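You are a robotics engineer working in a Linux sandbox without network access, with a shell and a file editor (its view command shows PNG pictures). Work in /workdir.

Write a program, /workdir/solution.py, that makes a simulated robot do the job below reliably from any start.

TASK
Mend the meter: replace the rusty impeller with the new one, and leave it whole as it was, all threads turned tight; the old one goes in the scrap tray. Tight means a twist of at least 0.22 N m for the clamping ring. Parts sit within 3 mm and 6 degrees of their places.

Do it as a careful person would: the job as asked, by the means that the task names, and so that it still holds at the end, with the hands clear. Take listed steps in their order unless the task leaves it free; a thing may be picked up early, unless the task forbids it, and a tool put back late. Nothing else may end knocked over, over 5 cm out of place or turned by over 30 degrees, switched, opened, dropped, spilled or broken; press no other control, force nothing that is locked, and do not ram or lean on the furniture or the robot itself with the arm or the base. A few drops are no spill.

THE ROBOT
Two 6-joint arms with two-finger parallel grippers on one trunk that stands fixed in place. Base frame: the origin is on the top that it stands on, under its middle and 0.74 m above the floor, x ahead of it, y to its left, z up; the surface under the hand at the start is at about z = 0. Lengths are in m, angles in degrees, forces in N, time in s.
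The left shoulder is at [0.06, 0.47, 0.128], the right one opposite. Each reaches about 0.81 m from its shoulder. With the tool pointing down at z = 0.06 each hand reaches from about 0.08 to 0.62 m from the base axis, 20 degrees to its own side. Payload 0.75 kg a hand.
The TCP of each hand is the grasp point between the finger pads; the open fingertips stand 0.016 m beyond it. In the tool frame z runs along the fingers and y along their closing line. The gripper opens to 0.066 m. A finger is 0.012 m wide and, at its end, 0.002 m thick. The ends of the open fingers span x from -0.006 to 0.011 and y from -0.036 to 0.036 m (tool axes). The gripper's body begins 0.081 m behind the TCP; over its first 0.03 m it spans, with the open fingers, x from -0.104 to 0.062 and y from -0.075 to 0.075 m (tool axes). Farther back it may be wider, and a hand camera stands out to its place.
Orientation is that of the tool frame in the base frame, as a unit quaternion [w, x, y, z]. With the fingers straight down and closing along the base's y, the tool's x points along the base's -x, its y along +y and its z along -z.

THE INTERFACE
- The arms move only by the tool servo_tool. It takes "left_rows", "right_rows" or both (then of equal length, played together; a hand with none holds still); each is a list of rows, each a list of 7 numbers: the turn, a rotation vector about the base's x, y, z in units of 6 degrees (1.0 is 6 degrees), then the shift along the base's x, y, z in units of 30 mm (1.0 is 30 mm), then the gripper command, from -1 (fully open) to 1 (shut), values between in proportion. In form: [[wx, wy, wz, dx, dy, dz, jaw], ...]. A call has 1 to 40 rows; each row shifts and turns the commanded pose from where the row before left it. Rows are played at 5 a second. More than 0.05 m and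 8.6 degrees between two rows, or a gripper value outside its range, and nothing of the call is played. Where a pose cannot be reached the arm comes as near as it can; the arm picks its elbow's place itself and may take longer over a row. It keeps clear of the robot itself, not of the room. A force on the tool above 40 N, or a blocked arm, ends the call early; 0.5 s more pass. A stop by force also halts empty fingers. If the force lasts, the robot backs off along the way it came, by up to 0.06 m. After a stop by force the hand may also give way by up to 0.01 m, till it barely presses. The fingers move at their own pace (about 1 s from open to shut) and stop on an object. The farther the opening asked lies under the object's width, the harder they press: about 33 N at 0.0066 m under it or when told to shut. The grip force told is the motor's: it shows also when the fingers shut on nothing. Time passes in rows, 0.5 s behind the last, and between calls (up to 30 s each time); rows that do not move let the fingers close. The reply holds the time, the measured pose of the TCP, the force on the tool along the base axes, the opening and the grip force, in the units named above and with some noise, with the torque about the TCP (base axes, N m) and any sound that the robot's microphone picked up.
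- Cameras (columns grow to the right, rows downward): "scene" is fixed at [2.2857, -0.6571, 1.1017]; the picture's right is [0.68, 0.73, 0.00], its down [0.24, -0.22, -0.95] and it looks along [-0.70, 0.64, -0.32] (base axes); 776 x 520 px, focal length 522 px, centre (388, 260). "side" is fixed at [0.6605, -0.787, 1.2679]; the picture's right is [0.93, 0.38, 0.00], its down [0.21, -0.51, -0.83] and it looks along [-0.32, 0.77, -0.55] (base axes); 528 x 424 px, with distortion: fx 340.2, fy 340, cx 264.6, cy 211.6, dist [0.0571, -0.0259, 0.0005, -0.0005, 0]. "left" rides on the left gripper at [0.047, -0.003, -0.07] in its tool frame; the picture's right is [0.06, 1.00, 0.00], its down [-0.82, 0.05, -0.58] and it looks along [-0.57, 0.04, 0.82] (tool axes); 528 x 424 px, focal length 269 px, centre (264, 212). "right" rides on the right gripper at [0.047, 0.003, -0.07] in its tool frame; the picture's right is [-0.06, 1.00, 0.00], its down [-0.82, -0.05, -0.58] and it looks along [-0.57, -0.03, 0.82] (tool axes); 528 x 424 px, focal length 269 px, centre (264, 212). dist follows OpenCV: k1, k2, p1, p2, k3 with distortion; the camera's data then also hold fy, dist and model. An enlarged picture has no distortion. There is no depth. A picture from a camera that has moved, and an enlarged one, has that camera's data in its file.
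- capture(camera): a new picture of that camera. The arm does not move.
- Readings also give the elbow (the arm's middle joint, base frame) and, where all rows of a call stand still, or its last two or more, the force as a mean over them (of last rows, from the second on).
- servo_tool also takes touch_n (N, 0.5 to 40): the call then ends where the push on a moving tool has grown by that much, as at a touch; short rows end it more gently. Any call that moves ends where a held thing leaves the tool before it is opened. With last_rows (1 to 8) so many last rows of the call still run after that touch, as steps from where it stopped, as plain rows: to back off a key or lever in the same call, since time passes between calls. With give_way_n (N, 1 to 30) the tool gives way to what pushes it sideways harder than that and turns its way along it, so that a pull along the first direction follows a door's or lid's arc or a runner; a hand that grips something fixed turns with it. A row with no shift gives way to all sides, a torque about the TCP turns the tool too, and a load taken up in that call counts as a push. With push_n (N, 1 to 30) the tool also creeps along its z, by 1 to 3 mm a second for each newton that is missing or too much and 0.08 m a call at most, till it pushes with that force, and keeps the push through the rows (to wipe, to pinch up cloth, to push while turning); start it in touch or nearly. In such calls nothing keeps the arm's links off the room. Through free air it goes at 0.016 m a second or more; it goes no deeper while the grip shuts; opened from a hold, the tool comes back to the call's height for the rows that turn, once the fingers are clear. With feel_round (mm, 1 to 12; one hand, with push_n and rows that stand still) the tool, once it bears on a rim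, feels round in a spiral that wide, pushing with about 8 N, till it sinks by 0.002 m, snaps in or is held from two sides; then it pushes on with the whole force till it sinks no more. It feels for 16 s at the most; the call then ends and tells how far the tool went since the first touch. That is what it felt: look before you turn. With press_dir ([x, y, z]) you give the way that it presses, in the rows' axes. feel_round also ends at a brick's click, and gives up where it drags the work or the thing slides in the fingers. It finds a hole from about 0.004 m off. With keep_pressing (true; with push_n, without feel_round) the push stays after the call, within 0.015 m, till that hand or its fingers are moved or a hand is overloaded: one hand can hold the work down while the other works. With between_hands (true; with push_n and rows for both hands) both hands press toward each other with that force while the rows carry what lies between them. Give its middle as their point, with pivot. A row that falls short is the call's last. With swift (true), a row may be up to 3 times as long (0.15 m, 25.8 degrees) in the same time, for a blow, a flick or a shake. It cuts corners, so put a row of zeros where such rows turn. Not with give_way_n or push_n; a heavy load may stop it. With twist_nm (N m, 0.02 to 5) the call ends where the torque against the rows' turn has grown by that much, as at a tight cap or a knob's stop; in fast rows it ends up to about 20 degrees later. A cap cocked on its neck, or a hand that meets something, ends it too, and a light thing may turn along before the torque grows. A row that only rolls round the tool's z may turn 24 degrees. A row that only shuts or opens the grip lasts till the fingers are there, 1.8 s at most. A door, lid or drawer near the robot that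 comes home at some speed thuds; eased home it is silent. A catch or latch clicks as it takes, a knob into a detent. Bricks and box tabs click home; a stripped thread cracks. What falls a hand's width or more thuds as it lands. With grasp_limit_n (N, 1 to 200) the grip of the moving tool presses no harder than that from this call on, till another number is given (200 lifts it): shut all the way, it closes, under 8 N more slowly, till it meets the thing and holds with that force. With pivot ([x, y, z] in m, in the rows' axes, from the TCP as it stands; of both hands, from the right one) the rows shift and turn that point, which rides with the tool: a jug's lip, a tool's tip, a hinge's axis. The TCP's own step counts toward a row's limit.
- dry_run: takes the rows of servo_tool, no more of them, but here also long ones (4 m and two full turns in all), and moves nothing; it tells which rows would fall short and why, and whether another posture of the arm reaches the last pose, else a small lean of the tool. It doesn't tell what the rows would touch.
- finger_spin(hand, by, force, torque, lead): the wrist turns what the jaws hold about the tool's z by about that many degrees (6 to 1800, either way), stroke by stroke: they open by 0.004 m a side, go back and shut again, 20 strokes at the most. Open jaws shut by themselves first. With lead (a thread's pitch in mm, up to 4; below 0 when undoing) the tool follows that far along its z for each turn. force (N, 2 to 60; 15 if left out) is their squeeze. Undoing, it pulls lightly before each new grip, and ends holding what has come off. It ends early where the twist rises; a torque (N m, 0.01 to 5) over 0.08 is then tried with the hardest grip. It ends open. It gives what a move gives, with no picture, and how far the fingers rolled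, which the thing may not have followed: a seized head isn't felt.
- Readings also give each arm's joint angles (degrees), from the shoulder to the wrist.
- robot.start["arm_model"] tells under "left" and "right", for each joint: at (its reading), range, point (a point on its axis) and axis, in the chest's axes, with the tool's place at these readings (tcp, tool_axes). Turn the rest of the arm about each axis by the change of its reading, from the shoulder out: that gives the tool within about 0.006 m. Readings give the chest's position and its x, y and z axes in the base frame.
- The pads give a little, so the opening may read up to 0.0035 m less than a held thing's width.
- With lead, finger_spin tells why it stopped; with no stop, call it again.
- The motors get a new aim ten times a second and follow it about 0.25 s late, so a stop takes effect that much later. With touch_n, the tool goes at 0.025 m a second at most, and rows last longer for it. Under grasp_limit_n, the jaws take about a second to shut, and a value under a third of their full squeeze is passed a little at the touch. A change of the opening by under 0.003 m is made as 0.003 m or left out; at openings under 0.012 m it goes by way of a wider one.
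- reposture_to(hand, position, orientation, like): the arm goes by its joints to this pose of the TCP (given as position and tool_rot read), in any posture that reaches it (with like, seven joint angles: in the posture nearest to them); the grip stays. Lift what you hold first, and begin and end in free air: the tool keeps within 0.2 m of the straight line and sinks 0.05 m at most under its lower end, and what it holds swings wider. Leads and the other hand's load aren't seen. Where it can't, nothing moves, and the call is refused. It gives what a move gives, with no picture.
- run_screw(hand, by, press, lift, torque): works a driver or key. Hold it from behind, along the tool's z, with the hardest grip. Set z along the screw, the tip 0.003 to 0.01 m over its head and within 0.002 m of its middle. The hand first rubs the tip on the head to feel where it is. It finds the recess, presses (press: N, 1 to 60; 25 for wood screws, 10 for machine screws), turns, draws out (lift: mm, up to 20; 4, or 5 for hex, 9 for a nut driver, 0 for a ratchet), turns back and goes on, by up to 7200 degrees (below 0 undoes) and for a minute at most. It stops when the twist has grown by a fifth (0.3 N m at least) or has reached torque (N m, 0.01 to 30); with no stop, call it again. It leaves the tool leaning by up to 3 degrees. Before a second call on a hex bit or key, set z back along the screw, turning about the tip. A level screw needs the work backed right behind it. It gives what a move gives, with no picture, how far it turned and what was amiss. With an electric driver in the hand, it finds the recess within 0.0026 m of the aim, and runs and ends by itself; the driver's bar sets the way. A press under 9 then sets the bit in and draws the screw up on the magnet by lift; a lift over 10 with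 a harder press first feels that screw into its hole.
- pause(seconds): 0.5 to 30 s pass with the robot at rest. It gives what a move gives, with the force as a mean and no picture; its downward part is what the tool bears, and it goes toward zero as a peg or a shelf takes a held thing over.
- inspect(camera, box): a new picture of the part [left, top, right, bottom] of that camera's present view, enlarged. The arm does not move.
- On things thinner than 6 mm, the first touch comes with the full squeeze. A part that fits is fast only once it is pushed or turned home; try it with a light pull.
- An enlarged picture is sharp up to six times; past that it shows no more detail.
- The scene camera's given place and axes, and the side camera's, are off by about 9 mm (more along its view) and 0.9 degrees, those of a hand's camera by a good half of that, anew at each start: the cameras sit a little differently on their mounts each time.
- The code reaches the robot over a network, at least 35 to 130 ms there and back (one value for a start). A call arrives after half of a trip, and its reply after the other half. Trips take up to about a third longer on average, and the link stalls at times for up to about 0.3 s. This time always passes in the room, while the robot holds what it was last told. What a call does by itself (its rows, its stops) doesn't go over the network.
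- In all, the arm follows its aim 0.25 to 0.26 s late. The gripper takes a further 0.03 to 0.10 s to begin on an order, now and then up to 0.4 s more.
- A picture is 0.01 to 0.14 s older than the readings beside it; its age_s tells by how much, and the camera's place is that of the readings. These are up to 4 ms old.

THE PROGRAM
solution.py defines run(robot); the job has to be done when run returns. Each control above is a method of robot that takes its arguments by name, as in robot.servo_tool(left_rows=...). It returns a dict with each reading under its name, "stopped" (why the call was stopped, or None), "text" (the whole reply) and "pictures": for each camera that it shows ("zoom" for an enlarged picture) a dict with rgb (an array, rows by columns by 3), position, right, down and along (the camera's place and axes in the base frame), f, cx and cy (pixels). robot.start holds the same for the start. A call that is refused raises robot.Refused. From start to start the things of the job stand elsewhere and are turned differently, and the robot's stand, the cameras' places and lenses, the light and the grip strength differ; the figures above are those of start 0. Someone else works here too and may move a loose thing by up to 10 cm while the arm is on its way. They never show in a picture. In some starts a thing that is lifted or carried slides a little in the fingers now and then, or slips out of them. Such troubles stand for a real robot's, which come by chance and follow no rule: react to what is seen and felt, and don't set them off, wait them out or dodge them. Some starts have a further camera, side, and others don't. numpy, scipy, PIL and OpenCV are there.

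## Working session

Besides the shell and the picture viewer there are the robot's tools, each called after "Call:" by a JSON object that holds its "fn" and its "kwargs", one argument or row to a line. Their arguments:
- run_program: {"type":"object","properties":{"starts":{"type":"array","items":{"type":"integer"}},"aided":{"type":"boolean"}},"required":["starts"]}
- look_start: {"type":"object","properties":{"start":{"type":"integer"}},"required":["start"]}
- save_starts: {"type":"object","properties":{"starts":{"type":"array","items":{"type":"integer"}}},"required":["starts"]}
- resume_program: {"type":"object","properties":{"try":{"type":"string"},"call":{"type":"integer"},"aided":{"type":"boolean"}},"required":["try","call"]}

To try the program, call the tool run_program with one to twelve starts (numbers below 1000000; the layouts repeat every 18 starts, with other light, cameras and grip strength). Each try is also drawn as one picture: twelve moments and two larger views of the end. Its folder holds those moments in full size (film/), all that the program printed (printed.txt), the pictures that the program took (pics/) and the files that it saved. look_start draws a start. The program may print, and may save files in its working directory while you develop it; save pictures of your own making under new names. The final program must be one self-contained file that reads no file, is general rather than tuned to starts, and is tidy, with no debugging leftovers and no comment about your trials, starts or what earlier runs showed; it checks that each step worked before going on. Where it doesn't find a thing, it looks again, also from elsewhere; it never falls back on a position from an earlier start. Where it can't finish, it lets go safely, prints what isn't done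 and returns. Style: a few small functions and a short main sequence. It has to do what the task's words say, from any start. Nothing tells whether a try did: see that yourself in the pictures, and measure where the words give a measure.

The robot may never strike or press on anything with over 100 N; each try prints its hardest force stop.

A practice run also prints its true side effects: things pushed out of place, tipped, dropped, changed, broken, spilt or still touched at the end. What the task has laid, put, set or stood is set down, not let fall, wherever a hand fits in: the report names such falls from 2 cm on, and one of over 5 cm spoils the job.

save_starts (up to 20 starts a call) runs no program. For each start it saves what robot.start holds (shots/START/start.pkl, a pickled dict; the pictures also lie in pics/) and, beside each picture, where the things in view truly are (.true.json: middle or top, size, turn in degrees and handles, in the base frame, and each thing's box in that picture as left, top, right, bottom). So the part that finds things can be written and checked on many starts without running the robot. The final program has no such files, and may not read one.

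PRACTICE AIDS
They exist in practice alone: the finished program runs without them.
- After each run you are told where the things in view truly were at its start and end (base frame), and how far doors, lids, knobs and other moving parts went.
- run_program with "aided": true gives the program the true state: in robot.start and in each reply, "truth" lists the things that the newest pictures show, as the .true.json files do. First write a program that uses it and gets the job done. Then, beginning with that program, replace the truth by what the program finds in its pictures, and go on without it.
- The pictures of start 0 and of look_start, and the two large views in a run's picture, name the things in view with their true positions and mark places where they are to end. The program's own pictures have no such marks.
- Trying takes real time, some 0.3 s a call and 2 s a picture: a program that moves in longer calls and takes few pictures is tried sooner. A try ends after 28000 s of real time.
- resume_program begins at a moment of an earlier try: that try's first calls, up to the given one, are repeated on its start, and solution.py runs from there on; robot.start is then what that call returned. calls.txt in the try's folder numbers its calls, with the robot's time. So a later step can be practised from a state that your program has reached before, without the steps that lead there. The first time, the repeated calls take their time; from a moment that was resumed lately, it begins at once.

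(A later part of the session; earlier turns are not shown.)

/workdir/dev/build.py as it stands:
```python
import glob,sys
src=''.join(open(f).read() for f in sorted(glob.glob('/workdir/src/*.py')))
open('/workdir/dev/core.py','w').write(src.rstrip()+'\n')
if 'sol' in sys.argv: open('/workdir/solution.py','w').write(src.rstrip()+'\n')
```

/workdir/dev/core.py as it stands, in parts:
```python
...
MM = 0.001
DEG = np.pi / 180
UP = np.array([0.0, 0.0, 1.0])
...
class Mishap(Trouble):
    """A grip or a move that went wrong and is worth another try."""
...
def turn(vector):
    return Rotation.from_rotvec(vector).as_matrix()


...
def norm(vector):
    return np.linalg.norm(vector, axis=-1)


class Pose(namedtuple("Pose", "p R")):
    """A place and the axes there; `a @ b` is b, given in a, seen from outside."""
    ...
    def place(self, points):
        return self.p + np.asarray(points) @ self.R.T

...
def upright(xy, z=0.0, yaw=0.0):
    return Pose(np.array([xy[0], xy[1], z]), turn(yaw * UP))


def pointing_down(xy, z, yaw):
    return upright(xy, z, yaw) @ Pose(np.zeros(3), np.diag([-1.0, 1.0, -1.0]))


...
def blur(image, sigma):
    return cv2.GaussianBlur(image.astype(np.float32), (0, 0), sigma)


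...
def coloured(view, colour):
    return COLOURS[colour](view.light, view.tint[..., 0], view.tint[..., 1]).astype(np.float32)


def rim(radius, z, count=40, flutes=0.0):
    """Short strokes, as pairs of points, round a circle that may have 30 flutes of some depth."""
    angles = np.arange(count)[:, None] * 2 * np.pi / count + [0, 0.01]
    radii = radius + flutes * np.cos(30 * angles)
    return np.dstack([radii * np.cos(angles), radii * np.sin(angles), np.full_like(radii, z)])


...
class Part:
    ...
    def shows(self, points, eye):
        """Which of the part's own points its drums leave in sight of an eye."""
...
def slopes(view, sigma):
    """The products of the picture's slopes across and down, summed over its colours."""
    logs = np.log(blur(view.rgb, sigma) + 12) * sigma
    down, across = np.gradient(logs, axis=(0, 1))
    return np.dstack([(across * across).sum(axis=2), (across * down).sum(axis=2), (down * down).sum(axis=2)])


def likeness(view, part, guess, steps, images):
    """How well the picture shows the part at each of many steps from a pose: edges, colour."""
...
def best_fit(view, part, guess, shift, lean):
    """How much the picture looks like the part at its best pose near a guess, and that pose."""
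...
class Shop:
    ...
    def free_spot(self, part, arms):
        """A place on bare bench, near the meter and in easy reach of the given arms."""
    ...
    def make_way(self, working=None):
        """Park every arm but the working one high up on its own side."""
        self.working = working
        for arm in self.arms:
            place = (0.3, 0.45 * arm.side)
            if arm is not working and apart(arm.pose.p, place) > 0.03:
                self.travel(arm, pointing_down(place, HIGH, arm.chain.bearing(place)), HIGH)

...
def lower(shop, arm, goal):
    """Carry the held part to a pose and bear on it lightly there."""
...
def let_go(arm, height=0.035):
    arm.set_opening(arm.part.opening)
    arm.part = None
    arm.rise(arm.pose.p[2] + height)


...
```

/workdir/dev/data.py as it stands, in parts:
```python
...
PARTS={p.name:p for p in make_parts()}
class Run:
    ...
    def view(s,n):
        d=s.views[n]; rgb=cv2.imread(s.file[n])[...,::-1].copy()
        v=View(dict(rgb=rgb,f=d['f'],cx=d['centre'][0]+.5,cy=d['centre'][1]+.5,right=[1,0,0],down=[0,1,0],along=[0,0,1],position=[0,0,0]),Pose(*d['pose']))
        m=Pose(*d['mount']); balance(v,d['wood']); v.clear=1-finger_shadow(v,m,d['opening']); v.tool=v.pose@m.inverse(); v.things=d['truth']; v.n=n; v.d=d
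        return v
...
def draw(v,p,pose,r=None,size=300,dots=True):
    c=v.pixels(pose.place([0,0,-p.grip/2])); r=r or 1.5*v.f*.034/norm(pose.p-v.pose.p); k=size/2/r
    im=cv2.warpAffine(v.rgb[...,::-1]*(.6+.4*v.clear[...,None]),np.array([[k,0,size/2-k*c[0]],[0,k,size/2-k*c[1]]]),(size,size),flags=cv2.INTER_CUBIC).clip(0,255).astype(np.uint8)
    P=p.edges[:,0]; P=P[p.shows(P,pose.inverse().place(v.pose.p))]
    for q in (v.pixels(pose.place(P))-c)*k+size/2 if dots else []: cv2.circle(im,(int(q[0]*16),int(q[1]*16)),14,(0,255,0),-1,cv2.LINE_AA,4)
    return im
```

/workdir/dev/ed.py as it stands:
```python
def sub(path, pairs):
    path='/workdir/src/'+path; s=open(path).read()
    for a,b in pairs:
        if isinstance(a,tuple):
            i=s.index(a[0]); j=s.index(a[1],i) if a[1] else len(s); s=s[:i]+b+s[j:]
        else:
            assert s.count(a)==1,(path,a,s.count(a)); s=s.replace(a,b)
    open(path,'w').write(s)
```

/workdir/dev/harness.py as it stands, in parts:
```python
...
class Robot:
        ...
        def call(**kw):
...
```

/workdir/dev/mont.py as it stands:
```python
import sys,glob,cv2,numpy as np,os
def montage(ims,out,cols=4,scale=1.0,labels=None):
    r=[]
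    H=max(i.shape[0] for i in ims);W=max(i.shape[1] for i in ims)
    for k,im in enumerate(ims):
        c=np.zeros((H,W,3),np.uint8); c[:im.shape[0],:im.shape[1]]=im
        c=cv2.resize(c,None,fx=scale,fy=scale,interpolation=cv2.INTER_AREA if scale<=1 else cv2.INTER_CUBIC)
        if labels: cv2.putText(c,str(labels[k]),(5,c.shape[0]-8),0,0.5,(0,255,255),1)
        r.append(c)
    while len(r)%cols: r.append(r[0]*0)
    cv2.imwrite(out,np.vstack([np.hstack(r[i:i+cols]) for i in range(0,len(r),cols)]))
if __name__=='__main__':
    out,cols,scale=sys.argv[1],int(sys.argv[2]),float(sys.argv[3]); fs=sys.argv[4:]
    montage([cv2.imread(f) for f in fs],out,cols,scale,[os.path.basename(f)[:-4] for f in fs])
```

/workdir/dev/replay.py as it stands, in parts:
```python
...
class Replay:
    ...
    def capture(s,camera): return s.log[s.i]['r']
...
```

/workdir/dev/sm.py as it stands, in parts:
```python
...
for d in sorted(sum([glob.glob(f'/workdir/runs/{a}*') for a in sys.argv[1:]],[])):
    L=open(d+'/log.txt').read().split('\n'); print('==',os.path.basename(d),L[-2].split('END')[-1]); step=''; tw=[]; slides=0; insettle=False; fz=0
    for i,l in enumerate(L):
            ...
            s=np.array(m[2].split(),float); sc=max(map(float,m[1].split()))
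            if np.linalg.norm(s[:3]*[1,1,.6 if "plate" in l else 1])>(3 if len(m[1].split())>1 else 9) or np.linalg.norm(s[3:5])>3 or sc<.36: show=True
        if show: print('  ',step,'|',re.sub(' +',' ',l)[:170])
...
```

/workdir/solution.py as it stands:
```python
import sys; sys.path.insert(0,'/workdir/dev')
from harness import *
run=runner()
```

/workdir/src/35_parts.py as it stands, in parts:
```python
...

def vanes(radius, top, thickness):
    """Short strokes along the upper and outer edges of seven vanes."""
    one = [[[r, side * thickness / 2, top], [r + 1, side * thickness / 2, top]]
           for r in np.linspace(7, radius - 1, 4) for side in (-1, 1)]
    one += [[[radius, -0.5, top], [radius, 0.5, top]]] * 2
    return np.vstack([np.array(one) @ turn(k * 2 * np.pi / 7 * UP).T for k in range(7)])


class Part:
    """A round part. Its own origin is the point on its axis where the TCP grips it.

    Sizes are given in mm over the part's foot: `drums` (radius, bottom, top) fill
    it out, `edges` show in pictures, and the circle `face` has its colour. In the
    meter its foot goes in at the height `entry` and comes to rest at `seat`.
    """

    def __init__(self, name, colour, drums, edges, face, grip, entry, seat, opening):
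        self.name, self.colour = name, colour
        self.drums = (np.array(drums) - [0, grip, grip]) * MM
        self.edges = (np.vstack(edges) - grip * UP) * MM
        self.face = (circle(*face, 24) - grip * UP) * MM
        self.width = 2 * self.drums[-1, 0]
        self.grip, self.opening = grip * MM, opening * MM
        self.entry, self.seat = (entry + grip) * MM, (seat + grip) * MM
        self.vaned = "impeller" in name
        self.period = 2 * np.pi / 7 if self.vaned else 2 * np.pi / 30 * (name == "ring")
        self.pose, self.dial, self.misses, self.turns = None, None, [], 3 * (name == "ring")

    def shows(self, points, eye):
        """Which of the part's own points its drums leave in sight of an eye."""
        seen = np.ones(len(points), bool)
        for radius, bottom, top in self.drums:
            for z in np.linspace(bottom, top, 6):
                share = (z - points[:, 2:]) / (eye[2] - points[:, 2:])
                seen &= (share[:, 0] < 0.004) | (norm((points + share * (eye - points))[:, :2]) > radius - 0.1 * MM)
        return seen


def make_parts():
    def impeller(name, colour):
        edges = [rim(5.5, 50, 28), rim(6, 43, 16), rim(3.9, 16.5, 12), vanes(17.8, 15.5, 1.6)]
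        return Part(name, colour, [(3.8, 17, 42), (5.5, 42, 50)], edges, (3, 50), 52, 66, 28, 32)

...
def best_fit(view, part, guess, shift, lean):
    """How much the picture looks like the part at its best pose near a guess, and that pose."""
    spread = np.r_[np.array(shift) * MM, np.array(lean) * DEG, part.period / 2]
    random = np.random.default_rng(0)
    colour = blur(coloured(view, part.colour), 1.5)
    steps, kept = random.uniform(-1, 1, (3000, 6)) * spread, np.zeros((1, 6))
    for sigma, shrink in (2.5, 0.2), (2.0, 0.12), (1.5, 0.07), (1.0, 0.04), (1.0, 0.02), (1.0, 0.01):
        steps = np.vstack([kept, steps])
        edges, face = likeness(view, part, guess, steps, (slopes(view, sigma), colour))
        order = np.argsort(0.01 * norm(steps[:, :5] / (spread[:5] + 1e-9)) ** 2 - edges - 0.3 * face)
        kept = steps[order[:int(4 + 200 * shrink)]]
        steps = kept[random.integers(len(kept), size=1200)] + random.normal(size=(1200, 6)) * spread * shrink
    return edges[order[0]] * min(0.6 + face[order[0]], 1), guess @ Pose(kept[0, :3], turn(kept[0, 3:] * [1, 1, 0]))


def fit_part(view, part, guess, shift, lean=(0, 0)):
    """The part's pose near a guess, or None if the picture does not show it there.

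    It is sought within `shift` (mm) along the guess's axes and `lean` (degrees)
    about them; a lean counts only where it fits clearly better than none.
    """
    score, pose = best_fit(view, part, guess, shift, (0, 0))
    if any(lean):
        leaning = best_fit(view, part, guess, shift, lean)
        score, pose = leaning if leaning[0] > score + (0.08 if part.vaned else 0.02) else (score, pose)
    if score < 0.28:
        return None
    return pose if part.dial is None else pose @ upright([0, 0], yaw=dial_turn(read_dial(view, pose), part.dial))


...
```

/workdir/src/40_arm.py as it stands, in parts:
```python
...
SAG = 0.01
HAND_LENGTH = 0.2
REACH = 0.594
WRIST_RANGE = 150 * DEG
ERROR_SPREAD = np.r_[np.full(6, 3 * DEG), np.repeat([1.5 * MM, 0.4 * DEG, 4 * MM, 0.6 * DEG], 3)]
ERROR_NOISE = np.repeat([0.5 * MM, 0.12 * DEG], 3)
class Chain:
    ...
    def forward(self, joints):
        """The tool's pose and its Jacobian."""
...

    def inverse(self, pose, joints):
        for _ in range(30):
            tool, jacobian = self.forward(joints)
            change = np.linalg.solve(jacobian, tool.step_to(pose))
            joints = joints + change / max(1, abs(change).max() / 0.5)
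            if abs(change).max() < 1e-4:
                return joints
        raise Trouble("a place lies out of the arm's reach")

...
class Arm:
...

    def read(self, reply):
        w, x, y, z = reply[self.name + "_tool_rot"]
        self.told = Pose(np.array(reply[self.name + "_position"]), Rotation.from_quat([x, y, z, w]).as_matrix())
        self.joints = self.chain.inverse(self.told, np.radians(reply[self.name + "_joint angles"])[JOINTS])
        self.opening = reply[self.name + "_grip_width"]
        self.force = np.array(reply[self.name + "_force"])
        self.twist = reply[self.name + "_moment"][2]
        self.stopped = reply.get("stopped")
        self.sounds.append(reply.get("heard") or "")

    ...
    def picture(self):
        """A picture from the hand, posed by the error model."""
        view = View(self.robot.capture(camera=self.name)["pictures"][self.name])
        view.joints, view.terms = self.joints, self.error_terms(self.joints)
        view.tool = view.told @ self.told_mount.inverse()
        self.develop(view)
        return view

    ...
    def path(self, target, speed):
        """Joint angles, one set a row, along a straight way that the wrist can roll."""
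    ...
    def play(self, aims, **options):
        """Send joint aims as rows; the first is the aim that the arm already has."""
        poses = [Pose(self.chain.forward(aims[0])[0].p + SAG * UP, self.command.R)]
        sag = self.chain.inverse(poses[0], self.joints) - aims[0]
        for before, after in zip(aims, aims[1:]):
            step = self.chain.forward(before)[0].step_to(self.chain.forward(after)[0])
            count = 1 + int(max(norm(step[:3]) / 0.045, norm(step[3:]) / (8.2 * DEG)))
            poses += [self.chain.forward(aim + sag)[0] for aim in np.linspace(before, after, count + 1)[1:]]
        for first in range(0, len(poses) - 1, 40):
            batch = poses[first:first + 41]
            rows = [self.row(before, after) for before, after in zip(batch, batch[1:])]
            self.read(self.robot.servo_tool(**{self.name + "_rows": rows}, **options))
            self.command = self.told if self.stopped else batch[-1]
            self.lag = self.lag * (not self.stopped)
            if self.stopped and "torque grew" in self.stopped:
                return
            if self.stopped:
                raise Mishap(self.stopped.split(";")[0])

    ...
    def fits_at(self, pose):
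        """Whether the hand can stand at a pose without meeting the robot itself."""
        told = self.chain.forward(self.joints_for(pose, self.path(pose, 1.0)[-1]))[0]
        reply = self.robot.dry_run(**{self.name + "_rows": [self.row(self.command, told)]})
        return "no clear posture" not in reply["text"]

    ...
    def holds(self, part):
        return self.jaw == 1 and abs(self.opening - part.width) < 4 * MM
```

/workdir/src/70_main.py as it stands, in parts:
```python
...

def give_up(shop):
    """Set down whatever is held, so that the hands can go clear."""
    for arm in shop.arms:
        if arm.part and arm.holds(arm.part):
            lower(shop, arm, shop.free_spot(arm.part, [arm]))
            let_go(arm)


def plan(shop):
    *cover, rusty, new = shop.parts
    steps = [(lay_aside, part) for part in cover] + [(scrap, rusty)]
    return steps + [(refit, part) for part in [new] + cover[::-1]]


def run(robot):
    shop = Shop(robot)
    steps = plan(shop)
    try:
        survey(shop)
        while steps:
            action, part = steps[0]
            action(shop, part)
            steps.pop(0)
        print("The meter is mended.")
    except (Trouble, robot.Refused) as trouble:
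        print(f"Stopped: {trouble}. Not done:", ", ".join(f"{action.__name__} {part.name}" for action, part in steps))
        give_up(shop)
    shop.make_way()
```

```bash
cd /workdir && python3 - <<'E'
import sys; sys.path.insert(0,'dev')
from ed import sub
sub('40_arm.py',[("""    def inverse(self, pose, joints):
        for _ in range(30):
""","""    def inverse(self, pose, joints):
        \"\"\"The joint angles for a pose, or for the nearest one that leaves the elbow bent.\"\"\"
        stretch = pose.place(-HAND_LENGTH * UP) - self.shoulder
        pose = Pose(pose.p - stretch * max(0, 1 - REACH / norm(stretch)), pose.R)
        joints = np.r_[joints[:2], max(joints[2], LEAST_BEND), joints[3:]]
        for _ in range(30):
"""),
("REACH = 0.594\n","REACH = 0.594\nLEAST_BEND = 30 * DEG\n"),
("""        poses = [Pose(self.chain.forward(aims[0])[0].p + SAG * UP, self.command.R)]
        sag = self.chain.inverse(poses[0], self.joints) - aims[0]
""","""        sag = self.chain.inverse(Pose(self.chain.forward(aims[0])[0].p + SAG * UP, self.command.R), aims[0]) - aims[0]
        poses = [self.chain.forward(aims[0] + sag)[0]]
"""),
("    def read(self, reply):","""    def call(self, control, **arguments):
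        try:
            return control(**arguments)
        except self.robot.Refused as refusal:
            raise Mishap(f"the robot refused a call: {refusal}") from None

    def read(self, reply):"""),
("self.robot.capture(camera=self.name)","self.call(self.robot.capture, camera=self.name)"),
("self.robot.servo_tool(**{","self.call(self.robot.servo_tool, **{"),
("self.robot.dry_run(**{","self.call(self.robot.dry_run, **{"),
])
sub('70_main.py',[(("def give_up(shop):","def plan("),'''def withdraw(shop):
    """Set down whatever is still held, and take the hands clear."""
    for _ in range(4):
        try:
            for arm in filter(lambda arm: arm.part, shop.arms):
                if arm.holds(arm.part) and not arm.part.turns:
                    lower(shop, arm, shop.free_spot(arm.part, [arm]))
                let_go(arm)
            return shop.make_way()
        except Trouble as trouble:
            print("The hands are not yet clear:", trouble)


'''),
("except (Trouble, robot.Refused) as trouble:","except Trouble as trouble:"),
("        give_up(shop)\n    shop.make_way()","    withdraw(shop)")])
E
python3 dev/build.py; sed -i 's/give_up/withdraw/' dev/harness.py; rm -rf runs/039_start131 runs/039_start136; python3 dev/sm.py 039 2>&1 | cut -c1-170 | grep -v "File\|Traceback\|try: r=\|raise\|core.Tr"
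```

```text
== 039_start132  cpu 55 rss 327
   twist (0.14, 0.68) maxFz 10.7 unlocated 0
== 039_start133  cpu 60 rss 327
   lay_aside hood |  54 79.9 FIT hood pic 54 [0.57 0.77] step [-0.1 -0.3 -1.9 -2.6 1.5 0. ] err [ 0.8 -4.9 -1. ] tilt 2.7/3 yaw 60/93.0
   lay_aside ring |  144 234.4 !! stopped in row 2 (right hand): the held thing left the tool; the commanded pose is now the measured one | heard None
   lay_aside ring |  144 234.4 XX Mishap stopped in row 2 (right hand): the held thing left the tool
   lay_aside ring |  150 244.4 FIT ring pic 150 [0.54 0.62] step [ 2. 4.4 2.2 -5.3 1.9 0. ] err [ 2.6 -2.9 -0.7] tilt 5.6/6 yaw 89/-151.0
   twist (0.12, 0.95) maxFz 17.4 unlocated 0
== 039_start134  cpu 57 rss 322
   twist (0.18, 0.73) maxFz 10.6 unlocated 0
== 039_start135  cpu 60 rss 366
   refit plate |  269 390.0 NOFIT plate pic 269 [0.02] step ([314.9 290.3 30. ] y91 t0.0) TRUE [0.4, 0.247, 0.014] tilt 0
   refit plate |  269 390.0 XX Mishap the plate is not where it was
   slide refit ring  353
   twist (0.18, 0.6) maxFz 11.9 unlocated 0
== 039_start137  cpu 67 rss 370
   scrap rusty |  232 360.2 NOFIT rusty impeller pic 232 [0.03] step ([288.4 22.2 52. ] y45 t0.0) TRUE [0.357, 0.041, 0.025] tilt 0
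   scrap rusty |  232 360.2 XX Mishap the rusty impeller is not where it was
   refit new |  315 465.4 FIT new impeller pic 315 [0.42 0.4 ] step [-6.3 -5. 17.3 0. 0. 0. ] err [-12.1 -7.4 17.9] tilt 0.0/0 yaw 45/20.0
   refit new |  320 471.7 FIT new impeller pic 320 [0.42 0.51] step [ 6.5 6.2 -18.8 -2.9 2.9 0. ] err [-4.7 -2.6 -0.8] tilt 4.2/5 yaw 46/20.0
   slide refit new  323
   refit new |  324 477.3 FIT new impeller pic 324 [0.45 0.51] step [-7.5 -6.2 14.5 0. 0. 0. ] err [-10.8 -6.6 13.5] tilt 4.9/0 yaw 45/19.0
   slide refit new  327
   refit new |  328 482.4 FIT new impeller pic 328 [0.41 0.52] step [ 6.4 6. -15.6 -3.1 3.1 -0. ] err [-4.2 -2.8 -1.3] tilt 4.5/5 yaw 45/19.0
   slide refit new  331
   refit new |  332 487.8 FIT new impeller pic 332 [0.46 0.54] step [-0.3 -0.3 0.8 -2.8 2.8 -0. ] err [-4.7 -2.6 -0.7] tilt 0.5/1 yaw 45/18.0
   slide refit new  338
   twist (0.13, 0.8) maxFz 22.5 unlocated 0
== 039_start138  cpu 54 rss 317
   twist (0.1, 0.84) maxFz 9.2 unlocated 0
== 039_start139  cpu 56 rss 349
   twist (0.18, 0.64) maxFz 11.9 unlocated 0
== 039_start140  cpu 59 rss 350
   refit new |  228 340.9 ** MOVED new impeller [0.136, -0.109, 0.025] [0.093, -0.053, 0.025] -7.0 -2.0
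   refit new |  228 340.9 NOFIT new impeller pic 228 [0.04] step ([ 132.5 -110.1 52. ] y-0 t0.0) TRUE [0.093, -0.053, 0.025] tilt 0
   refit new |  228 340.9 XX Mishap the new impeller is not where it was
   slide refit ring  346
   twist (0.18, 0.64) maxFz 15.6 unlocated 0
== 039_start141  cpu 60 rss 356
   refit ring |  308 466.7 NOFIT ring pic 308 [0.02] step ([ 243.4 -195.2 19. ] y-132 t0.0) TRUE [0.271, -0.253, 0.008] tilt 0
   refit ring |  308 466.7 XX Mishap the ring is not where it was
   twist (0.11, 0.6) maxFz 11.6 unlocated 0
== 039_start142  cpu 54 rss 320
   scrap rusty |  206 320.8 FIT rusty impeller pic 206 [0.49 0.49] step [-1.2 -0.1 3. 0. 0. 0. ] err [5.7 4.3 2.1] tilt 0.1/0 yaw -1/90.0
   refit hood |  449 689.5 XX Trouble a place lies out of the arm's reach
   twist (0.19, 0.66) maxFz 11.7 unlocated 0
```

```bash
cd /workdir/dev; cat > t1.py <<'E'
from data import *
from multiprocessing import Pool
def job(d):
    out=[]; R=Run(os.path.basename(d))
    for f in R.fits:
        if f['args'] and tuple(f['args'][0])[1]==1.5 and f['truth'] and 'impeller' in f['part']:
            v=R.view(f['n']); p=PARTS[f['part']]; g=Pose(*f['guess'])
            sq=v.tool@pointing_down([0,0],0,0)
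            t=f['truth']; z=t['centre'][2]-.025+p.grip
            r=[best_fit(v,p,sq,*a) for a in (((2.5,1.5,2.5),(0,0)),((14,1.5,16),(0,0)),((14,1.5,16),(0,16)))]
            out.append((R.name,f['n'],p.name[:3],t['tilt'],[round(float(x[0]),2) for x in r],[round((x[1].p[2]-z)*1e3) for x in r],[round(x[1].tilt/DEG) for x in r]))
    return out
if __name__=='__main__':
    res=sum(Pool(2).map(job,sorted(glob.glob('/workdir/runs/03[89]*'))),[])
    for r in res:
        if max(r[4])-r[4][0]>.015 or r[4][0]<.45: print(*r)
    print(len(res))
E
time python3 t1.py
```

```text
038_start119 303 new 0 [0.4, 0.41, 0.42] [1, 1, -2] [0, 0, 7]
038_start119 307 new 6 [0.41, 0.43, 0.45] [2, 13, -1] [6, 6, 5]
038_start119 316 new 5 [0.34, 0.38, 0.63] [-2, -8, -1] [15, 15, 5]
038_start119 320 new 2 [0.33, 0.46, 0.57] [-1, 8, -1] [10, 10, 2]
038_start119 324 new 2 [0.44, 0.31, 0.51] [-1, 5, 0] [6, 6, 0]
038_start121 200 rus 1 [0.44, 0.44, 0.44] [-1, -1, -3] [1, 1, 2]
038_start121 202 rus 1 [0.43, 0.43, 0.43] [-1, 0, -1] [0, 0, 0]
038_start121 232 new 0 [0.44, 0.44, 0.45] [1, 0, -1] [0, 0, 1]
038_start122 206 rus 1 [0.43, 0.44, 0.43] [0, 0, -2] [0, 0, 1]
038_start122 237 new 0 [0.44, 0.43, 0.44] [0, -1, -1] [0, 0, 1]
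038_start124 206 rus 1 [0.55, 0.56, 0.57] [0, 1, 2] [0, 0, 1]
038_start125 205 rus 1 [0.44, 0.44, 0.44] [0, 0, -2] [0, 0, 0]
038_start127 245 new 0 [0.45, 0.47, 0.47] [0, 2, -1] [0, 0, 1]
039_start137 273 rus 0 [0.5, 0.55, 0.54] [0, 2, 1] [0, 0, 1]
039_start137 315 new 0 [0.44, 0.49, 0.41] [-2, -2, 3] [0, 0, 10]
039_start137 320 new 5 [0.38, 0.41, 0.52] [2, 19, -2] [0, 0, 6]
039_start137 324 new 0 [0.44, 0.45, 0.51] [1, 14, 0] [5, 5, 1]
039_start137 328 new 5 [0.41, 0.41, 0.51] [1, 4, -1] [0, 0, 5]
039_start137 332 new 1 [0.45, 0.46, 0.54] [1, 2, 0] [4, 4, 0]
039_start138 235 new 0 [0.46, 0.46, 0.48] [-1, 0, -2] [0, 0, 1]
039_start138 239 new 1 [0.48, 0.48, 0.5] [0, 0, -2] [1, 1, 1]
100
real	0m43.889s
user	1m17.850s
sys	0m6.522s
```

```bash
cd /workdir/dev; cat > t1.py <<'E'
from data import *
import core
ims=[]
for run,n in ('038_start119',303),('039_start137',315),('038_start121',232),('038_start122',237),('038_start121',202),('039_start137',273):
    R=Run(run); v=R.view(n); f=[f for f in R.fits if f['n']==n][0]; p=PARTS[f['part']]
    s,r=best_fit(v,p,v.tool@pointing_down([0,0],0,0),(1.5,1.5,1.5),(0,0))
    ys=np.linspace(0,p.period,60); e=likeness(v,p,r,np.c_[np.zeros((60,5)),ys],(slopes(v,1),blur(coloured(v,p.colour),1.5)))[0]
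    r=r@upright([0,0],0,ys[e.argmax()]); v.rgb=(255*(v.rgb/255)**.6).astype(np.uint8)
    ims.append(draw(v,p,r,size=500,r=70))
cv2.imwrite('/workdir/my/t.png',np.vstack([np.hstack(ims[:3]),np.hstack(ims[3:])]))
E
python3 t1.py
```

```text
(no output)
```

View /workdir/my/t.png

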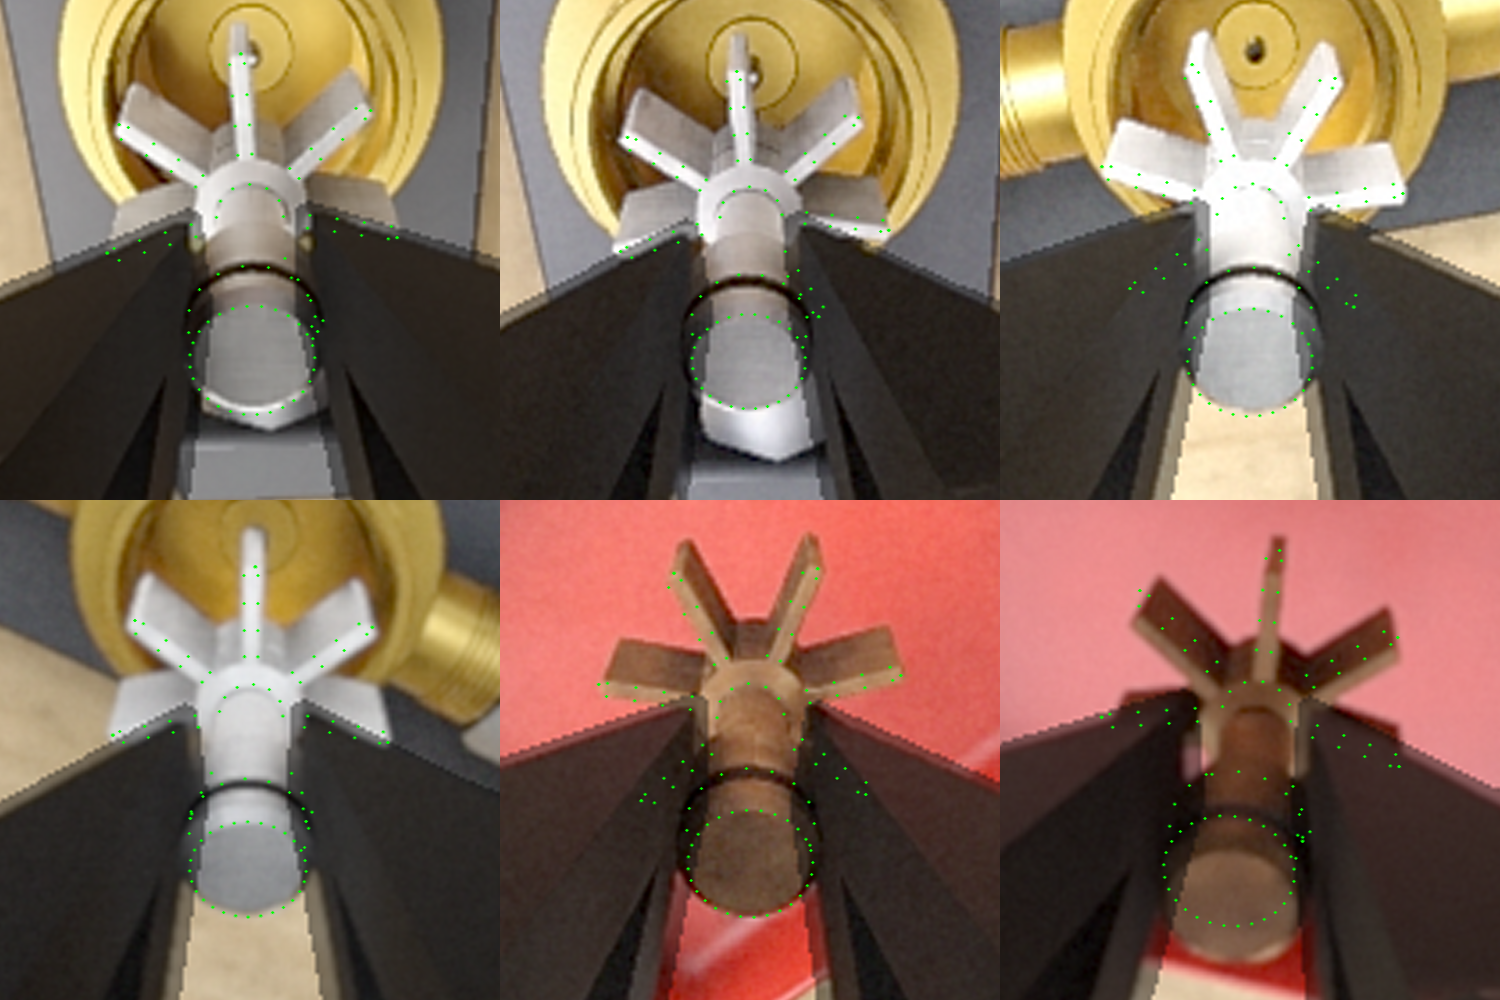

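```bash
cd /workdir/dev; cat > t1.py <<'E'
from data import *
S=[]
for d in sorted(glob.glob('/workdir/runs/03[89]*'))[::2]:
    R=Run(os.path.basename(d))
    for f in R.fits:
        if 'impeller' in f['part'] and f['result'] and f['truth'] and f['truth']['tilt']<2 and Pose(*f['result']).tilt<1.5*DEG:
            r=Pose(*f['result'])
            if abs(r.p[2]-(f['truth']['centre'][2]+.027))>.0012 or .07<r.p[2]<.09: continue
            v=R.view(f['n']); p=PARTS[f['part']]; im=(slopes(v,1),blur(coloured(v,p.colour),1.5))
            ys=np.linspace(0,p.period,100); e=likeness(v,p,r,np.c_[np.zeros((100,5)),ys],im)[0]
            S.append((v,p,r@upright([0,0],0,ys[e.argmax()]),im))
print(len(S))
def sc(edges):
    o=[]
    for v,p,r,im in S:
        q=copy.copy(p); q.edges=(edges-52*UP)*MM; q.drums=p.drums*[.95,1,1]
        c=copy.copy(v); e=np.vstack([q.edges]*1); q.edges=e
        if q.shows(e[:,0],r.inverse().place(v.pose.p)).sum()<2: continue
        o.append(likeness(v,q,r,np.zeros((1,6)),im)[0,0])
    return round(float(np.mean(o)),2)
def seven(one): return np.vstack([np.array(one,float)@turn(k*2*np.pi/7*UP).T for k in range(7)])
for z in 15,16,17,18: print('hub',z,[(r,sc(rim(r,z,24))) for r in (3.6,4,4.4,5,5.5,6,6.5,7)])
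for z in 41.5,42,42.5,43,43.5,44,44.5,45,45.5: print('oring',z,[(r,sc(rim(r,z,24))) for r in (5.6,6,6.4)])
print('top',[(r,sc(rim(r,50,24))) for r in (5,5.25,5.5,5.75,6)])
for z in -1,0,1,2,3,4: print('low',z,[(t,sc(seven([[[r,s*t,z],[r+1,s*t,z]] for r in (10,13,16) for s in(-1,1)]))) for t in (0,.4,.8,1.2)])
for r in 17,17.5,18,18.5: print('outer',r,[(t,sc(seven([[[r,s*t,z],[r,s*t,z+1]] for z in (4,8,12) for s in(-1,1)]))) for t in (0,.4,.8,1.2)])
for z in 14.5,15.5,16.5: print('upper',z,[(t,sc(seven([[[r,s*t,z],[r+1,s*t,z]] for r in (8,12,16) for s in(-1,1)]))) for t in (.4,.8,1.2)])
E
time python3 t1.py
```

```text
72
hub 15 [(3.6, 0.31), (4, 0.24), (4.4, 0.1), (5, -0.03), (5.5, 0.07), (6, 0.19), (6.5, 0.16), (7, 0.01)]
hub 16 [(3.6, 0.3), (4, 0.28), (4.4, 0.17), (5, -0.03), (5.5, -0.01), (6, 0.18), (6.5, 0.2), (7, 0.07)]
hub 17 [(3.6, 0.26), (4, 0.28), (4.4, 0.22), (5, 0.02), (5.5, -0.05), (6, 0.12), (6.5, 0.2), (7, 0.11)]
hub 18 [(3.6, 0.23), (4, 0.23), (4.4, 0.21), (5, 0.09), (5.5, -0.03), (6, 0.05), (6.5, 0.15), (7, 0.13)]
oring 41.5 [(5.6, 0.43), (6, 0.35), (6.4, 0.19)]
oring 42 [(5.6, 0.46), (6, 0.42), (6.4, 0.3)]
oring 42.5 [(5.6, 0.48), (6, 0.46), (6.4, 0.38)]
oring 43 [(5.6, 0.5), (6, 0.48), (6.4, 0.45)]
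oring 43.5 [(5.6, 0.53), (6, 0.48), (6.4, 0.48)]
oring 44 [(5.6, 0.56), (6, 0.49), (6.4, 0.48)]
oring 44.5 [(5.6, 0.55), (6, 0.53), (6.4, 0.46)]
oring 45 [(5.6, 0.51), (6, 0.55), (6.4, 0.49)]
oring 45.5 [(5.6, 0.43), (6, 0.54), (6.4, 0.52)]
top [(5, 0.44), (5.25, 0.5), (5.5, 0.53), (5.75, 0.5), (6, 0.45)]
low -1 [(0, 0.47), (0.4, 0.45), (0.8, 0.4), (1.2, 0.34)]
low 0 [(0, 0.43), (0.4, 0.42), (0.8, 0.4), (1.2, 0.37)]
low 1 [(0, 0.36), (0.4, 0.38), (0.8, 0.4), (1.2, 0.41)]
low 2 [(0, 0.3), (0.4, 0.33), (0.8, 0.39), (1.2, 0.43)]
low 3 [(0, 0.26), (0.4, 0.3), (0.8, 0.37), (1.2, 0.44)]
low 4 [(0, 0.25), (0.4, 0.29), (0.8, 0.36), (1.2, 0.43)]
outer 17 [(0, 0.1), (0.4, 0.12), (0.8, 0.16), (1.2, 0.19)]
outer 17.5 [(0, 0.27), (0.4, 0.28), (0.8, 0.3), (1.2, 0.3)]
outer 18 [(0, 0.4), (0.4, 0.39), (0.8, 0.38), (1.2, 0.35)]
outer 18.5 [(0, 0.41), (0.4, 0.4), (0.8, 0.37), (1.2, 0.32)]
upper 14.5 [(0.4, 0.58), (0.8, 0.63), (1.2, 0.62)]
upper 15.5 [(0.4, 0.57), (0.8, 0.65), (1.2, 0.64)]
upper 16.5 [(0.4, 0.56), (0.8, 0.62), (1.2, 0.62)]
real	0m6.570s
user	0m6.266s
sys	0m0.451s
```

```bash
cd /workdir && python3 - <<'E'
import sys; sys.path.insert(0,'dev')
from ed import sub
sub('35_parts.py',[(("def vanes(","class Part"),'''def vanes():
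    """Short strokes along the upper, outer and lower edges of an impeller's seven vanes."""
    one = [[[r, side, 15.5], [r + 1, side, 15.5]] for r in (7, 10, 13, 16) for side in (-0.8, 0.8)]
    one += [[[17.8, -0.5, 15.5], [17.8, 0.5, 15.5]]] * 2
    one += [[[18.2, 0, z], [18.2, 0, z + 1]] for z in (2, 5, 8, 11)]
    one += [[[r, 0, -0.5], [r + 1, 0, -0.5]] for r in (10, 12, 14, 16)]
    return np.vstack([np.array(one) @ turn(k * 2 * np.pi / 7 * UP).T for k in range(7)])


'''),("[rim(5.5, 50, 28), rim(6, 43, 16), rim(3.9, 16.5, 12), vanes(17.8, 15.5, 1.6)]","[rim(5.5, 50, 28), rim(5.7, 44.5, 24), rim(5.9, 42.5, 24), rim(3.9, 16, 12), vanes()]")])
E
python3 dev/build.py; cd dev; cat > t1.py <<'E'
from data import *
from multiprocessing import Pool
def job(d):
    out=[]; R=Run(os.path.basename(d))
    for f in R.fits:
        if f['args'] and tuple(f['args'][0])[1]==1.5 and f['truth'] and 'impeller' in f['part']:
            v=R.view(f['n']); p=PARTS[f['part']]; g=Pose(*f['guess'])
            sq=v.tool@pointing_down([0,0],0,0)
            t=f['truth']; z=t['centre'][2]-.025+p.grip
            r=[best_fit(v,p,sq,*a) for a in (((2.5,1.5,2.5),(0,0)),((14,1.5,16),(0,0)),((14,1.5,16),(0,16)))]
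            out.append((R.name,f['n'],p.name[:3],t['tilt'],[round(float(x[0]),2) for x in r],[round((x[1].p[2]-z)*1e3) for x in r],[round(x[1].tilt/DEG) for x in r]))
    return out
if __name__=='__main__':
    res=sum(Pool(2).map(job,sorted(glob.glob('/workdir/runs/03[89]*'))),[])
    for r in res:
        if max(r[4])-r[4][0]>.015 or r[4][0]<.42 or max(map(abs,r[5]))>3: print(*r)
    print(len(res),np.mean([r[4][0] for r in res]))
E
time python3 t1.py
```

```text
038_start119 303 new 0 [0.37, 0.37, 0.37] [2, 2, 1] [0, 0, 5]
038_start119 307 new 6 [0.36, 0.38, 0.35] [1, 3, 3] [6, 6, 0]
038_start119 312 new 10 [0.42, 0.26, 0.33] [1, 4, 9] [10, 10, 4]
038_start119 316 new 5 [0.36, 0.36, 0.57] [-2, -2, 1] [15, 15, 6]
038_start119 320 new 2 [0.32, 0.35, 0.51] [-1, 12, 2] [10, 10, 3]
038_start119 324 new 2 [0.23, 0.41, 0.49] [-3, 10, 1] [6, 6, 2]
038_start123 244 new 0 [0.49, 0.49, 0.51] [0, -1, -2] [0, 0, 1]
039_start137 320 new 5 [0.38, 0.41, 0.49] [2, 4, 0] [0, 0, 5]
039_start137 324 new 0 [0.37, 0.44, 0.5] [1, 4, 2] [5, 5, 0]
039_start137 328 new 5 [0.4, 0.41, 0.49] [2, 4, -1] [0, 0, 5]
039_start137 332 new 1 [0.42, 0.44, 0.5] [1, 5, 2] [4, 4, 1]
039_start140 270 new 0 [0.51, 0.52, 0.53] [0, 1, 0] [0, 0, 1]
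039_start141 250 new 1 [0.52, 0.52, 0.54] [-1, -1, -2] [1, 1, 1]
100 0.5204000000000001
real	1m3.301s
user	1m48.721s
sys	0m12.379s
```

```bash
cd /workdir && python3 - <<'E'
import sys; sys.path.insert(0,'dev')
from ed import sub
sub('35_parts.py',[(("    It is sought within `shift`","    if score < 0.28"),'''    It is sought within `shift` (mm) along the guess's axes and `lean` (degrees)
    about them; a long shift or a lean counts only where it fits clearly better.
    """
    score, pose = 0, None
    for share in 0.2, 1:
        for leaning in sorted({(0, 0), lean}):
            found = best_fit(view, part, guess, share * np.array(shift), leaning)
            score, pose = found if found[0] > score + 0.025 else (score, pose)
'''),("np.r_[np.array(shift) * MM,","np.r_[shift * MM,")])
E
python3 dev/build.py; sed -i 's/(3 if len(m\[1\].split())>1 else 9)/(4 if len(m[1].split())>2 else 9)/; s/L\[-2\].split/L[-2:][0].split/' dev/sm.py
```

```text
(no output)
```

Call:
{"fn": "run_program", "kwargs": {
  "starts": [131,136,137,143,144,145,146,147,148,149,150,155],
  "aided": true
}}

```text
start 131: the program ran to its end; ended at 756 s after 484 calls; force stops 0; side effects: none; picture: runs/041_start131/film.png
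truly, at the start (base frame, m): new impeller middle [0.067, -0.067, 0.025], turned 90.0 degrees; meter register middle [0.173, -0.103, 0.087], turned 45.0 degrees; meter hood middle [0.173, -0.103, 0.077], turned 45.0 degrees; scrap tray middle [0.113, 0.156, 0.015], turned 45.0 degrees
truly, at the end (base frame, m): new impeller middle [0.174, -0.102, 0.053], turned 90.0 degrees; meter register middle [0.174, -0.103, 0.087], turned 47.0 degrees; meter hood middle [0.173, -0.103, 0.077], turned 45.0 degrees; rusty impeller middle [0.115, 0.153, 0.029], turned 44.0 degrees; scrap top [0.113, 0.156, 0.004], turned 45.0 degrees
The meter is mended.

start 136: the program ran to its end; ended at 706 s after 442 calls; force stops 0; side effects: none; picture: runs/041_start136/film.png
truly, at the start (base frame, m): new impeller middle [0.366, 0.035, 0.025], turned -153.0 degrees; meter register middle [0.245, 0.05, 0.087], turned 90.0 degrees; meter hood middle [0.245, 0.05, 0.077], turned 90.0 degrees; scrap top [0.02, 0.19, 0.004], turned 90.0 degrees; scrap tray middle [0.02, 0.19, 0.015], turned 90.0 degrees
truly, at the end (base frame, m): new impeller middle [0.245, 0.05, 0.053], turned -156.0 degrees; meter register middle [0.245, 0.05, 0.087], turned 89.0 degrees; meter hood middle [0.245, 0.05, 0.077], turned 89.0 degrees; rusty impeller middle [0.012, 0.193, 0.029], turned 89.0 degrees; scrap top [0.02, 0.19, 0.004], turned 90.0 degrees
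The meter is mended.

start 137: the program ran to its end; ended at 796 s after 496 calls; force stops 0; side effects: none; picture: runs/041_start137/film.png
truly, at the start (base frame, m): meter register middle [0.173, -0.103, 0.087], turned 45.0 degrees; meter hood middle [0.173, -0.103, 0.077], turned 45.0 degrees; scrap top [0.113, 0.156, 0.004], turned 45.0 degrees; scrap tray middle [0.113, 0.156, 0.015], turned 45.0 degrees
truly, at the end (base frame, m): meter register middle [0.173, -0.102, 0.087], turned 48.0 degrees; meter hood middle [0.173, -0.103, 0.077], turned 45.0 degrees; rusty impeller middle [0.112, 0.154, 0.029], turned 47.0 degrees; scrap top [0.113, 0.156, 0.004], turned 45.0 degrees
The meter is mended.

start 143: the program ran to its end; ended at 716 s after 442 calls; force stops 0; side effects: none; picture: runs/041_start143/film.png
truly, at the start (base frame, m): new impeller middle [0.255, 0.152, 0.025], turned 21.0 degrees; meter register middle [0.11, 0.244, 0.087], turned -135.0 degrees; meter hood middle [0.11, 0.244, 0.077], turned -135.0 degrees; scrap top [0.17, -0.014, 0.004], turned -135.0 degrees
truly, at the end (base frame, m): new impeller middle [0.111, 0.245, 0.053], turned 21.0 degrees; meter register middle [0.11, 0.244, 0.087], turned -134.0 degrees; meter hood middle [0.11, 0.244, 0.077], turned -134.0 degrees; rusty impeller middle [0.165, -0.013, 0.029], turned -136.0 degrees; scrap top [0.17, -0.014, 0.004], turned -135.0 degrees
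The meter is mended.

start 144: the program ran to its end; ended at 731 s after 475 calls; force stops 0; side effects: none; picture: runs/041_start144/film.png
truly, at the start (base frame, m): new impeller middle [0.141, -0.167, 0.025], turned 99.0 degrees; meter register middle [0.245, 0.0, 0.087], turned 90.0 degrees; meter hood middle [0.245, 0.0, 0.077], turned 90.0 degrees; scrap top [0.02, 0.14, 0.004], turned 90.0 degrees; scrap tray middle [0.02, 0.14, 0.015], turned 90.0 degrees
truly, at the end (base frame, m): new impeller middle [0.246, 0.001, 0.053], turned 99.0 degrees; meter register middle [0.246, 0.0, 0.087], turned 91.0 degrees; meter hood middle [0.245, 0.0, 0.077], turned 91.0 degrees; rusty impeller middle [0.017, 0.14, 0.029], turned 90.0 degrees; scrap top [0.02, 0.14, 0.004], turned 90.0 degrees
Trying again: the ring is not where it was
The meter is mended.

start 145: the program ran to its end; ended at 700 s after 453 calls; force stops 0; side effects: none; picture: runs/041_start145/film.png
truly, at the start (base frame, m): new impeller middle [0.129, -0.061, 0.025], turned -60.0 degrees; meter register middle [0.245, 0.0, 0.087], turned 90.0 degrees; meter hood middle [0.245, 0.0, 0.077], turned 90.0 degrees; scrap top [0.02, 0.14, 0.004], turned 90.0 degrees; scrap tray middle [0.02, 0.14, 0.015], turned 90.0 degrees
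truly, at the end (base frame, m): new impeller middle [0.246, 0.0, 0.053], turned -60.0 degrees; meter register middle [0.246, 0.001, 0.087], turned 91.0 degrees; meter hood middle [0.245, 0.0, 0.077], turned 91.0 degrees; rusty impeller middle [0.012, 0.14, 0.029], turned 90.0 degrees; scrap top [0.02, 0.14, 0.004], turned 90.0 degrees
The meter is mended.

start 146: the program ran to its end; ended at 728 s after 461 calls; force stops 0; side effects: none; picture: runs/041_start146/film.png
truly, at the start (base frame, m): new impeller middle [0.15, -0.16, 0.025], turned 50.0 degrees; meter register middle [0.244, 0.032, 0.087], turned 135.0 degrees; meter hood middle [0.244, 0.032, 0.077], turned 135.0 degrees; scrap top [0.151, -0.028, 0.004], turned 135.0 degrees; scrap tray middle [0.151, -0.028, 0.015], turned 135.0 degrees; water meter leaflet middle [-0.114, -0.154, 0.133], turned 141.0 degrees
truly, at the end (base frame, m): new impeller middle [0.245, 0.033, 0.053], turned 49.0 degrees; meter register middle [0.244, 0.032, 0.087], turned 134.0 degrees; meter hood middle [0.244, 0.032, 0.077], turned 134.0 degrees; rusty impeller middle [0.151, -0.026, 0.029], turned 135.0 degrees; scrap top [0.151, -0.028, 0.004], turned 135.0 degrees
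The meter is mended.

start 147: the program ran to its end; ended at 722 s after 467 calls; force stops 0; side effects: none; picture: runs/041_start147/film.png
truly, at the start (base frame, m): new impeller middle [0.149, -0.082, 0.025], turned 137.0 degrees; meter register middle [0.245, 0.0, 0.087], turned 90.0 degrees; meter hood middle [0.245, 0.0, 0.077], turned 90.0 degrees; scrap top [0.02, 0.14, 0.004], turned 90.0 degrees; scrap tray middle [0.02, 0.14, 0.015], turned 90.0 degrees
truly, at the end (base frame, m): new impeller middle [0.245, 0.0, 0.053], turned 137.0 degrees; meter register middle [0.246, 0.0, 0.087], turned 91.0 degrees; meter hood middle [0.245, 0.0, 0.077], turned 93.0 degrees; rusty impeller middle [0.028, 0.144, 0.029], turned 90.0 degrees; scrap top [0.02, 0.14, 0.004], turned 90.0 degrees
The meter is mended.

start 148: the program ran to its end; ended at 705 s after 455 calls; force stops 0; side effects: none; picture: runs/041_start148/film.png
truly, at the start (base frame, m): new impeller middle [0.123, -0.055, 0.025], turned 176.0 degrees; meter register middle [0.245, 0.0, 0.087], turned 90.0 degrees; meter hood middle [0.245, 0.0, 0.077], turned 90.0 degrees; scrap top [0.02, 0.14, 0.004], turned 90.0 degrees; scrap tray middle [0.02, 0.14, 0.015], turned 90.0 degrees
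truly, at the end (base frame, m): new impeller middle [0.245, 0.001, 0.053], turned 177.0 degrees; meter register middle [0.245, 0.0, 0.087], turned 87.0 degrees; meter hood middle [0.245, 0.0, 0.077], turned 89.0 degrees; rusty impeller middle [0.015, 0.145, 0.029], turned 90.0 degrees; scrap top [0.02, 0.14, 0.004], turned 90.0 degrees
The meter is mended.

start 149: the program ran to its end; ended at 769 s after 483 calls; force stops 0; side effects: none; picture: runs/041_start149/film.png
truly, at the start (base frame, m): new impeller middle [0.067, -0.067, 0.025], turned 90.0 degrees; meter register middle [0.173, -0.103, 0.087], turned 45.0 degrees; meter hood middle [0.173, -0.103, 0.077], turned 45.0 degrees; scrap top [0.113, 0.156, 0.004], turned 45.0 degrees; scrap tray middle [0.113, 0.156, 0.015], turned 45.0 degrees
truly, at the end (base frame, m): sealing plate middle [0.173, -0.103, 0.07], turned 45.0 degrees; meter register middle [0.174, -0.102, 0.087], turned 47.0 degrees; meter hood middle [0.173, -0.103, 0.077], turned 46.0 degrees; rusty impeller middle [0.115, 0.157, 0.029], turned 45.0 degrees; scrap top [0.113, 0.156, 0.004], turned 45.0 degrees
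The meter is mended.

start 150: the program ran to its end; ended at 714 s after 449 calls; force stops 0; side effects: none; picture: runs/041_start150/film.png
truly, at the start (base frame, m): new impeller middle [0.124, -0.029, 0.025], turned 13.0 degrees; meter register middle [0.245, 0.05, 0.087], turned 90.0 degrees; meter hood middle [0.245, 0.05, 0.077], turned 90.0 degrees; scrap top [0.02, 0.19, 0.004], turned 90.0 degrees; scrap tray middle [0.02, 0.19, 0.015], turned 90.0 degrees
truly, at the end (base frame, m): new impeller middle [0.246, 0.049, 0.053], turned 14.0 degrees; meter register middle [0.245, 0.05, 0.087], turned 88.0 degrees; meter hood middle [0.245, 0.05, 0.077], turned 90.0 degrees; rusty impeller middle [0.013, 0.191, 0.029], turned 90.0 degrees; scrap top [0.02, 0.19, 0.004], turned 90.0 degrees
The meter is mended.

start 155: the program ran to its end; ended at 749 s after 494 calls; force stops 0; side effects: none; picture: runs/041_start155/film.png
truly, at the start (base frame, m): new impeller middle [0.117, 0.008, 0.025], turned 20.0 degrees; meter register middle [0.173, -0.103, 0.087], turned 45.0 degrees; meter hood middle [0.173, -0.103, 0.077], turned 45.0 degrees; scrap top [0.113, 0.156, 0.004], turned 45.0 degrees; scrap tray middle [0.113, 0.156, 0.015], turned 45.0 degrees
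truly, at the end (base frame, m): meter register middle [0.174, -0.102, 0.087], turned 47.0 degrees; meter hood middle [0.173, -0.103, 0.077], turned 45.0 degrees; rusty impeller middle [0.112, 0.152, 0.029], turned 46.0 degrees; scrap top [0.113, 0.156, 0.004], turned 45.0 degrees
The meter is mended.
```

```bash
cd /workdir; python3 dev/sm.py 040 2>&1 | cut -c1-170 | grep -v "File\|Traceback"
```

```text
(no output)
```

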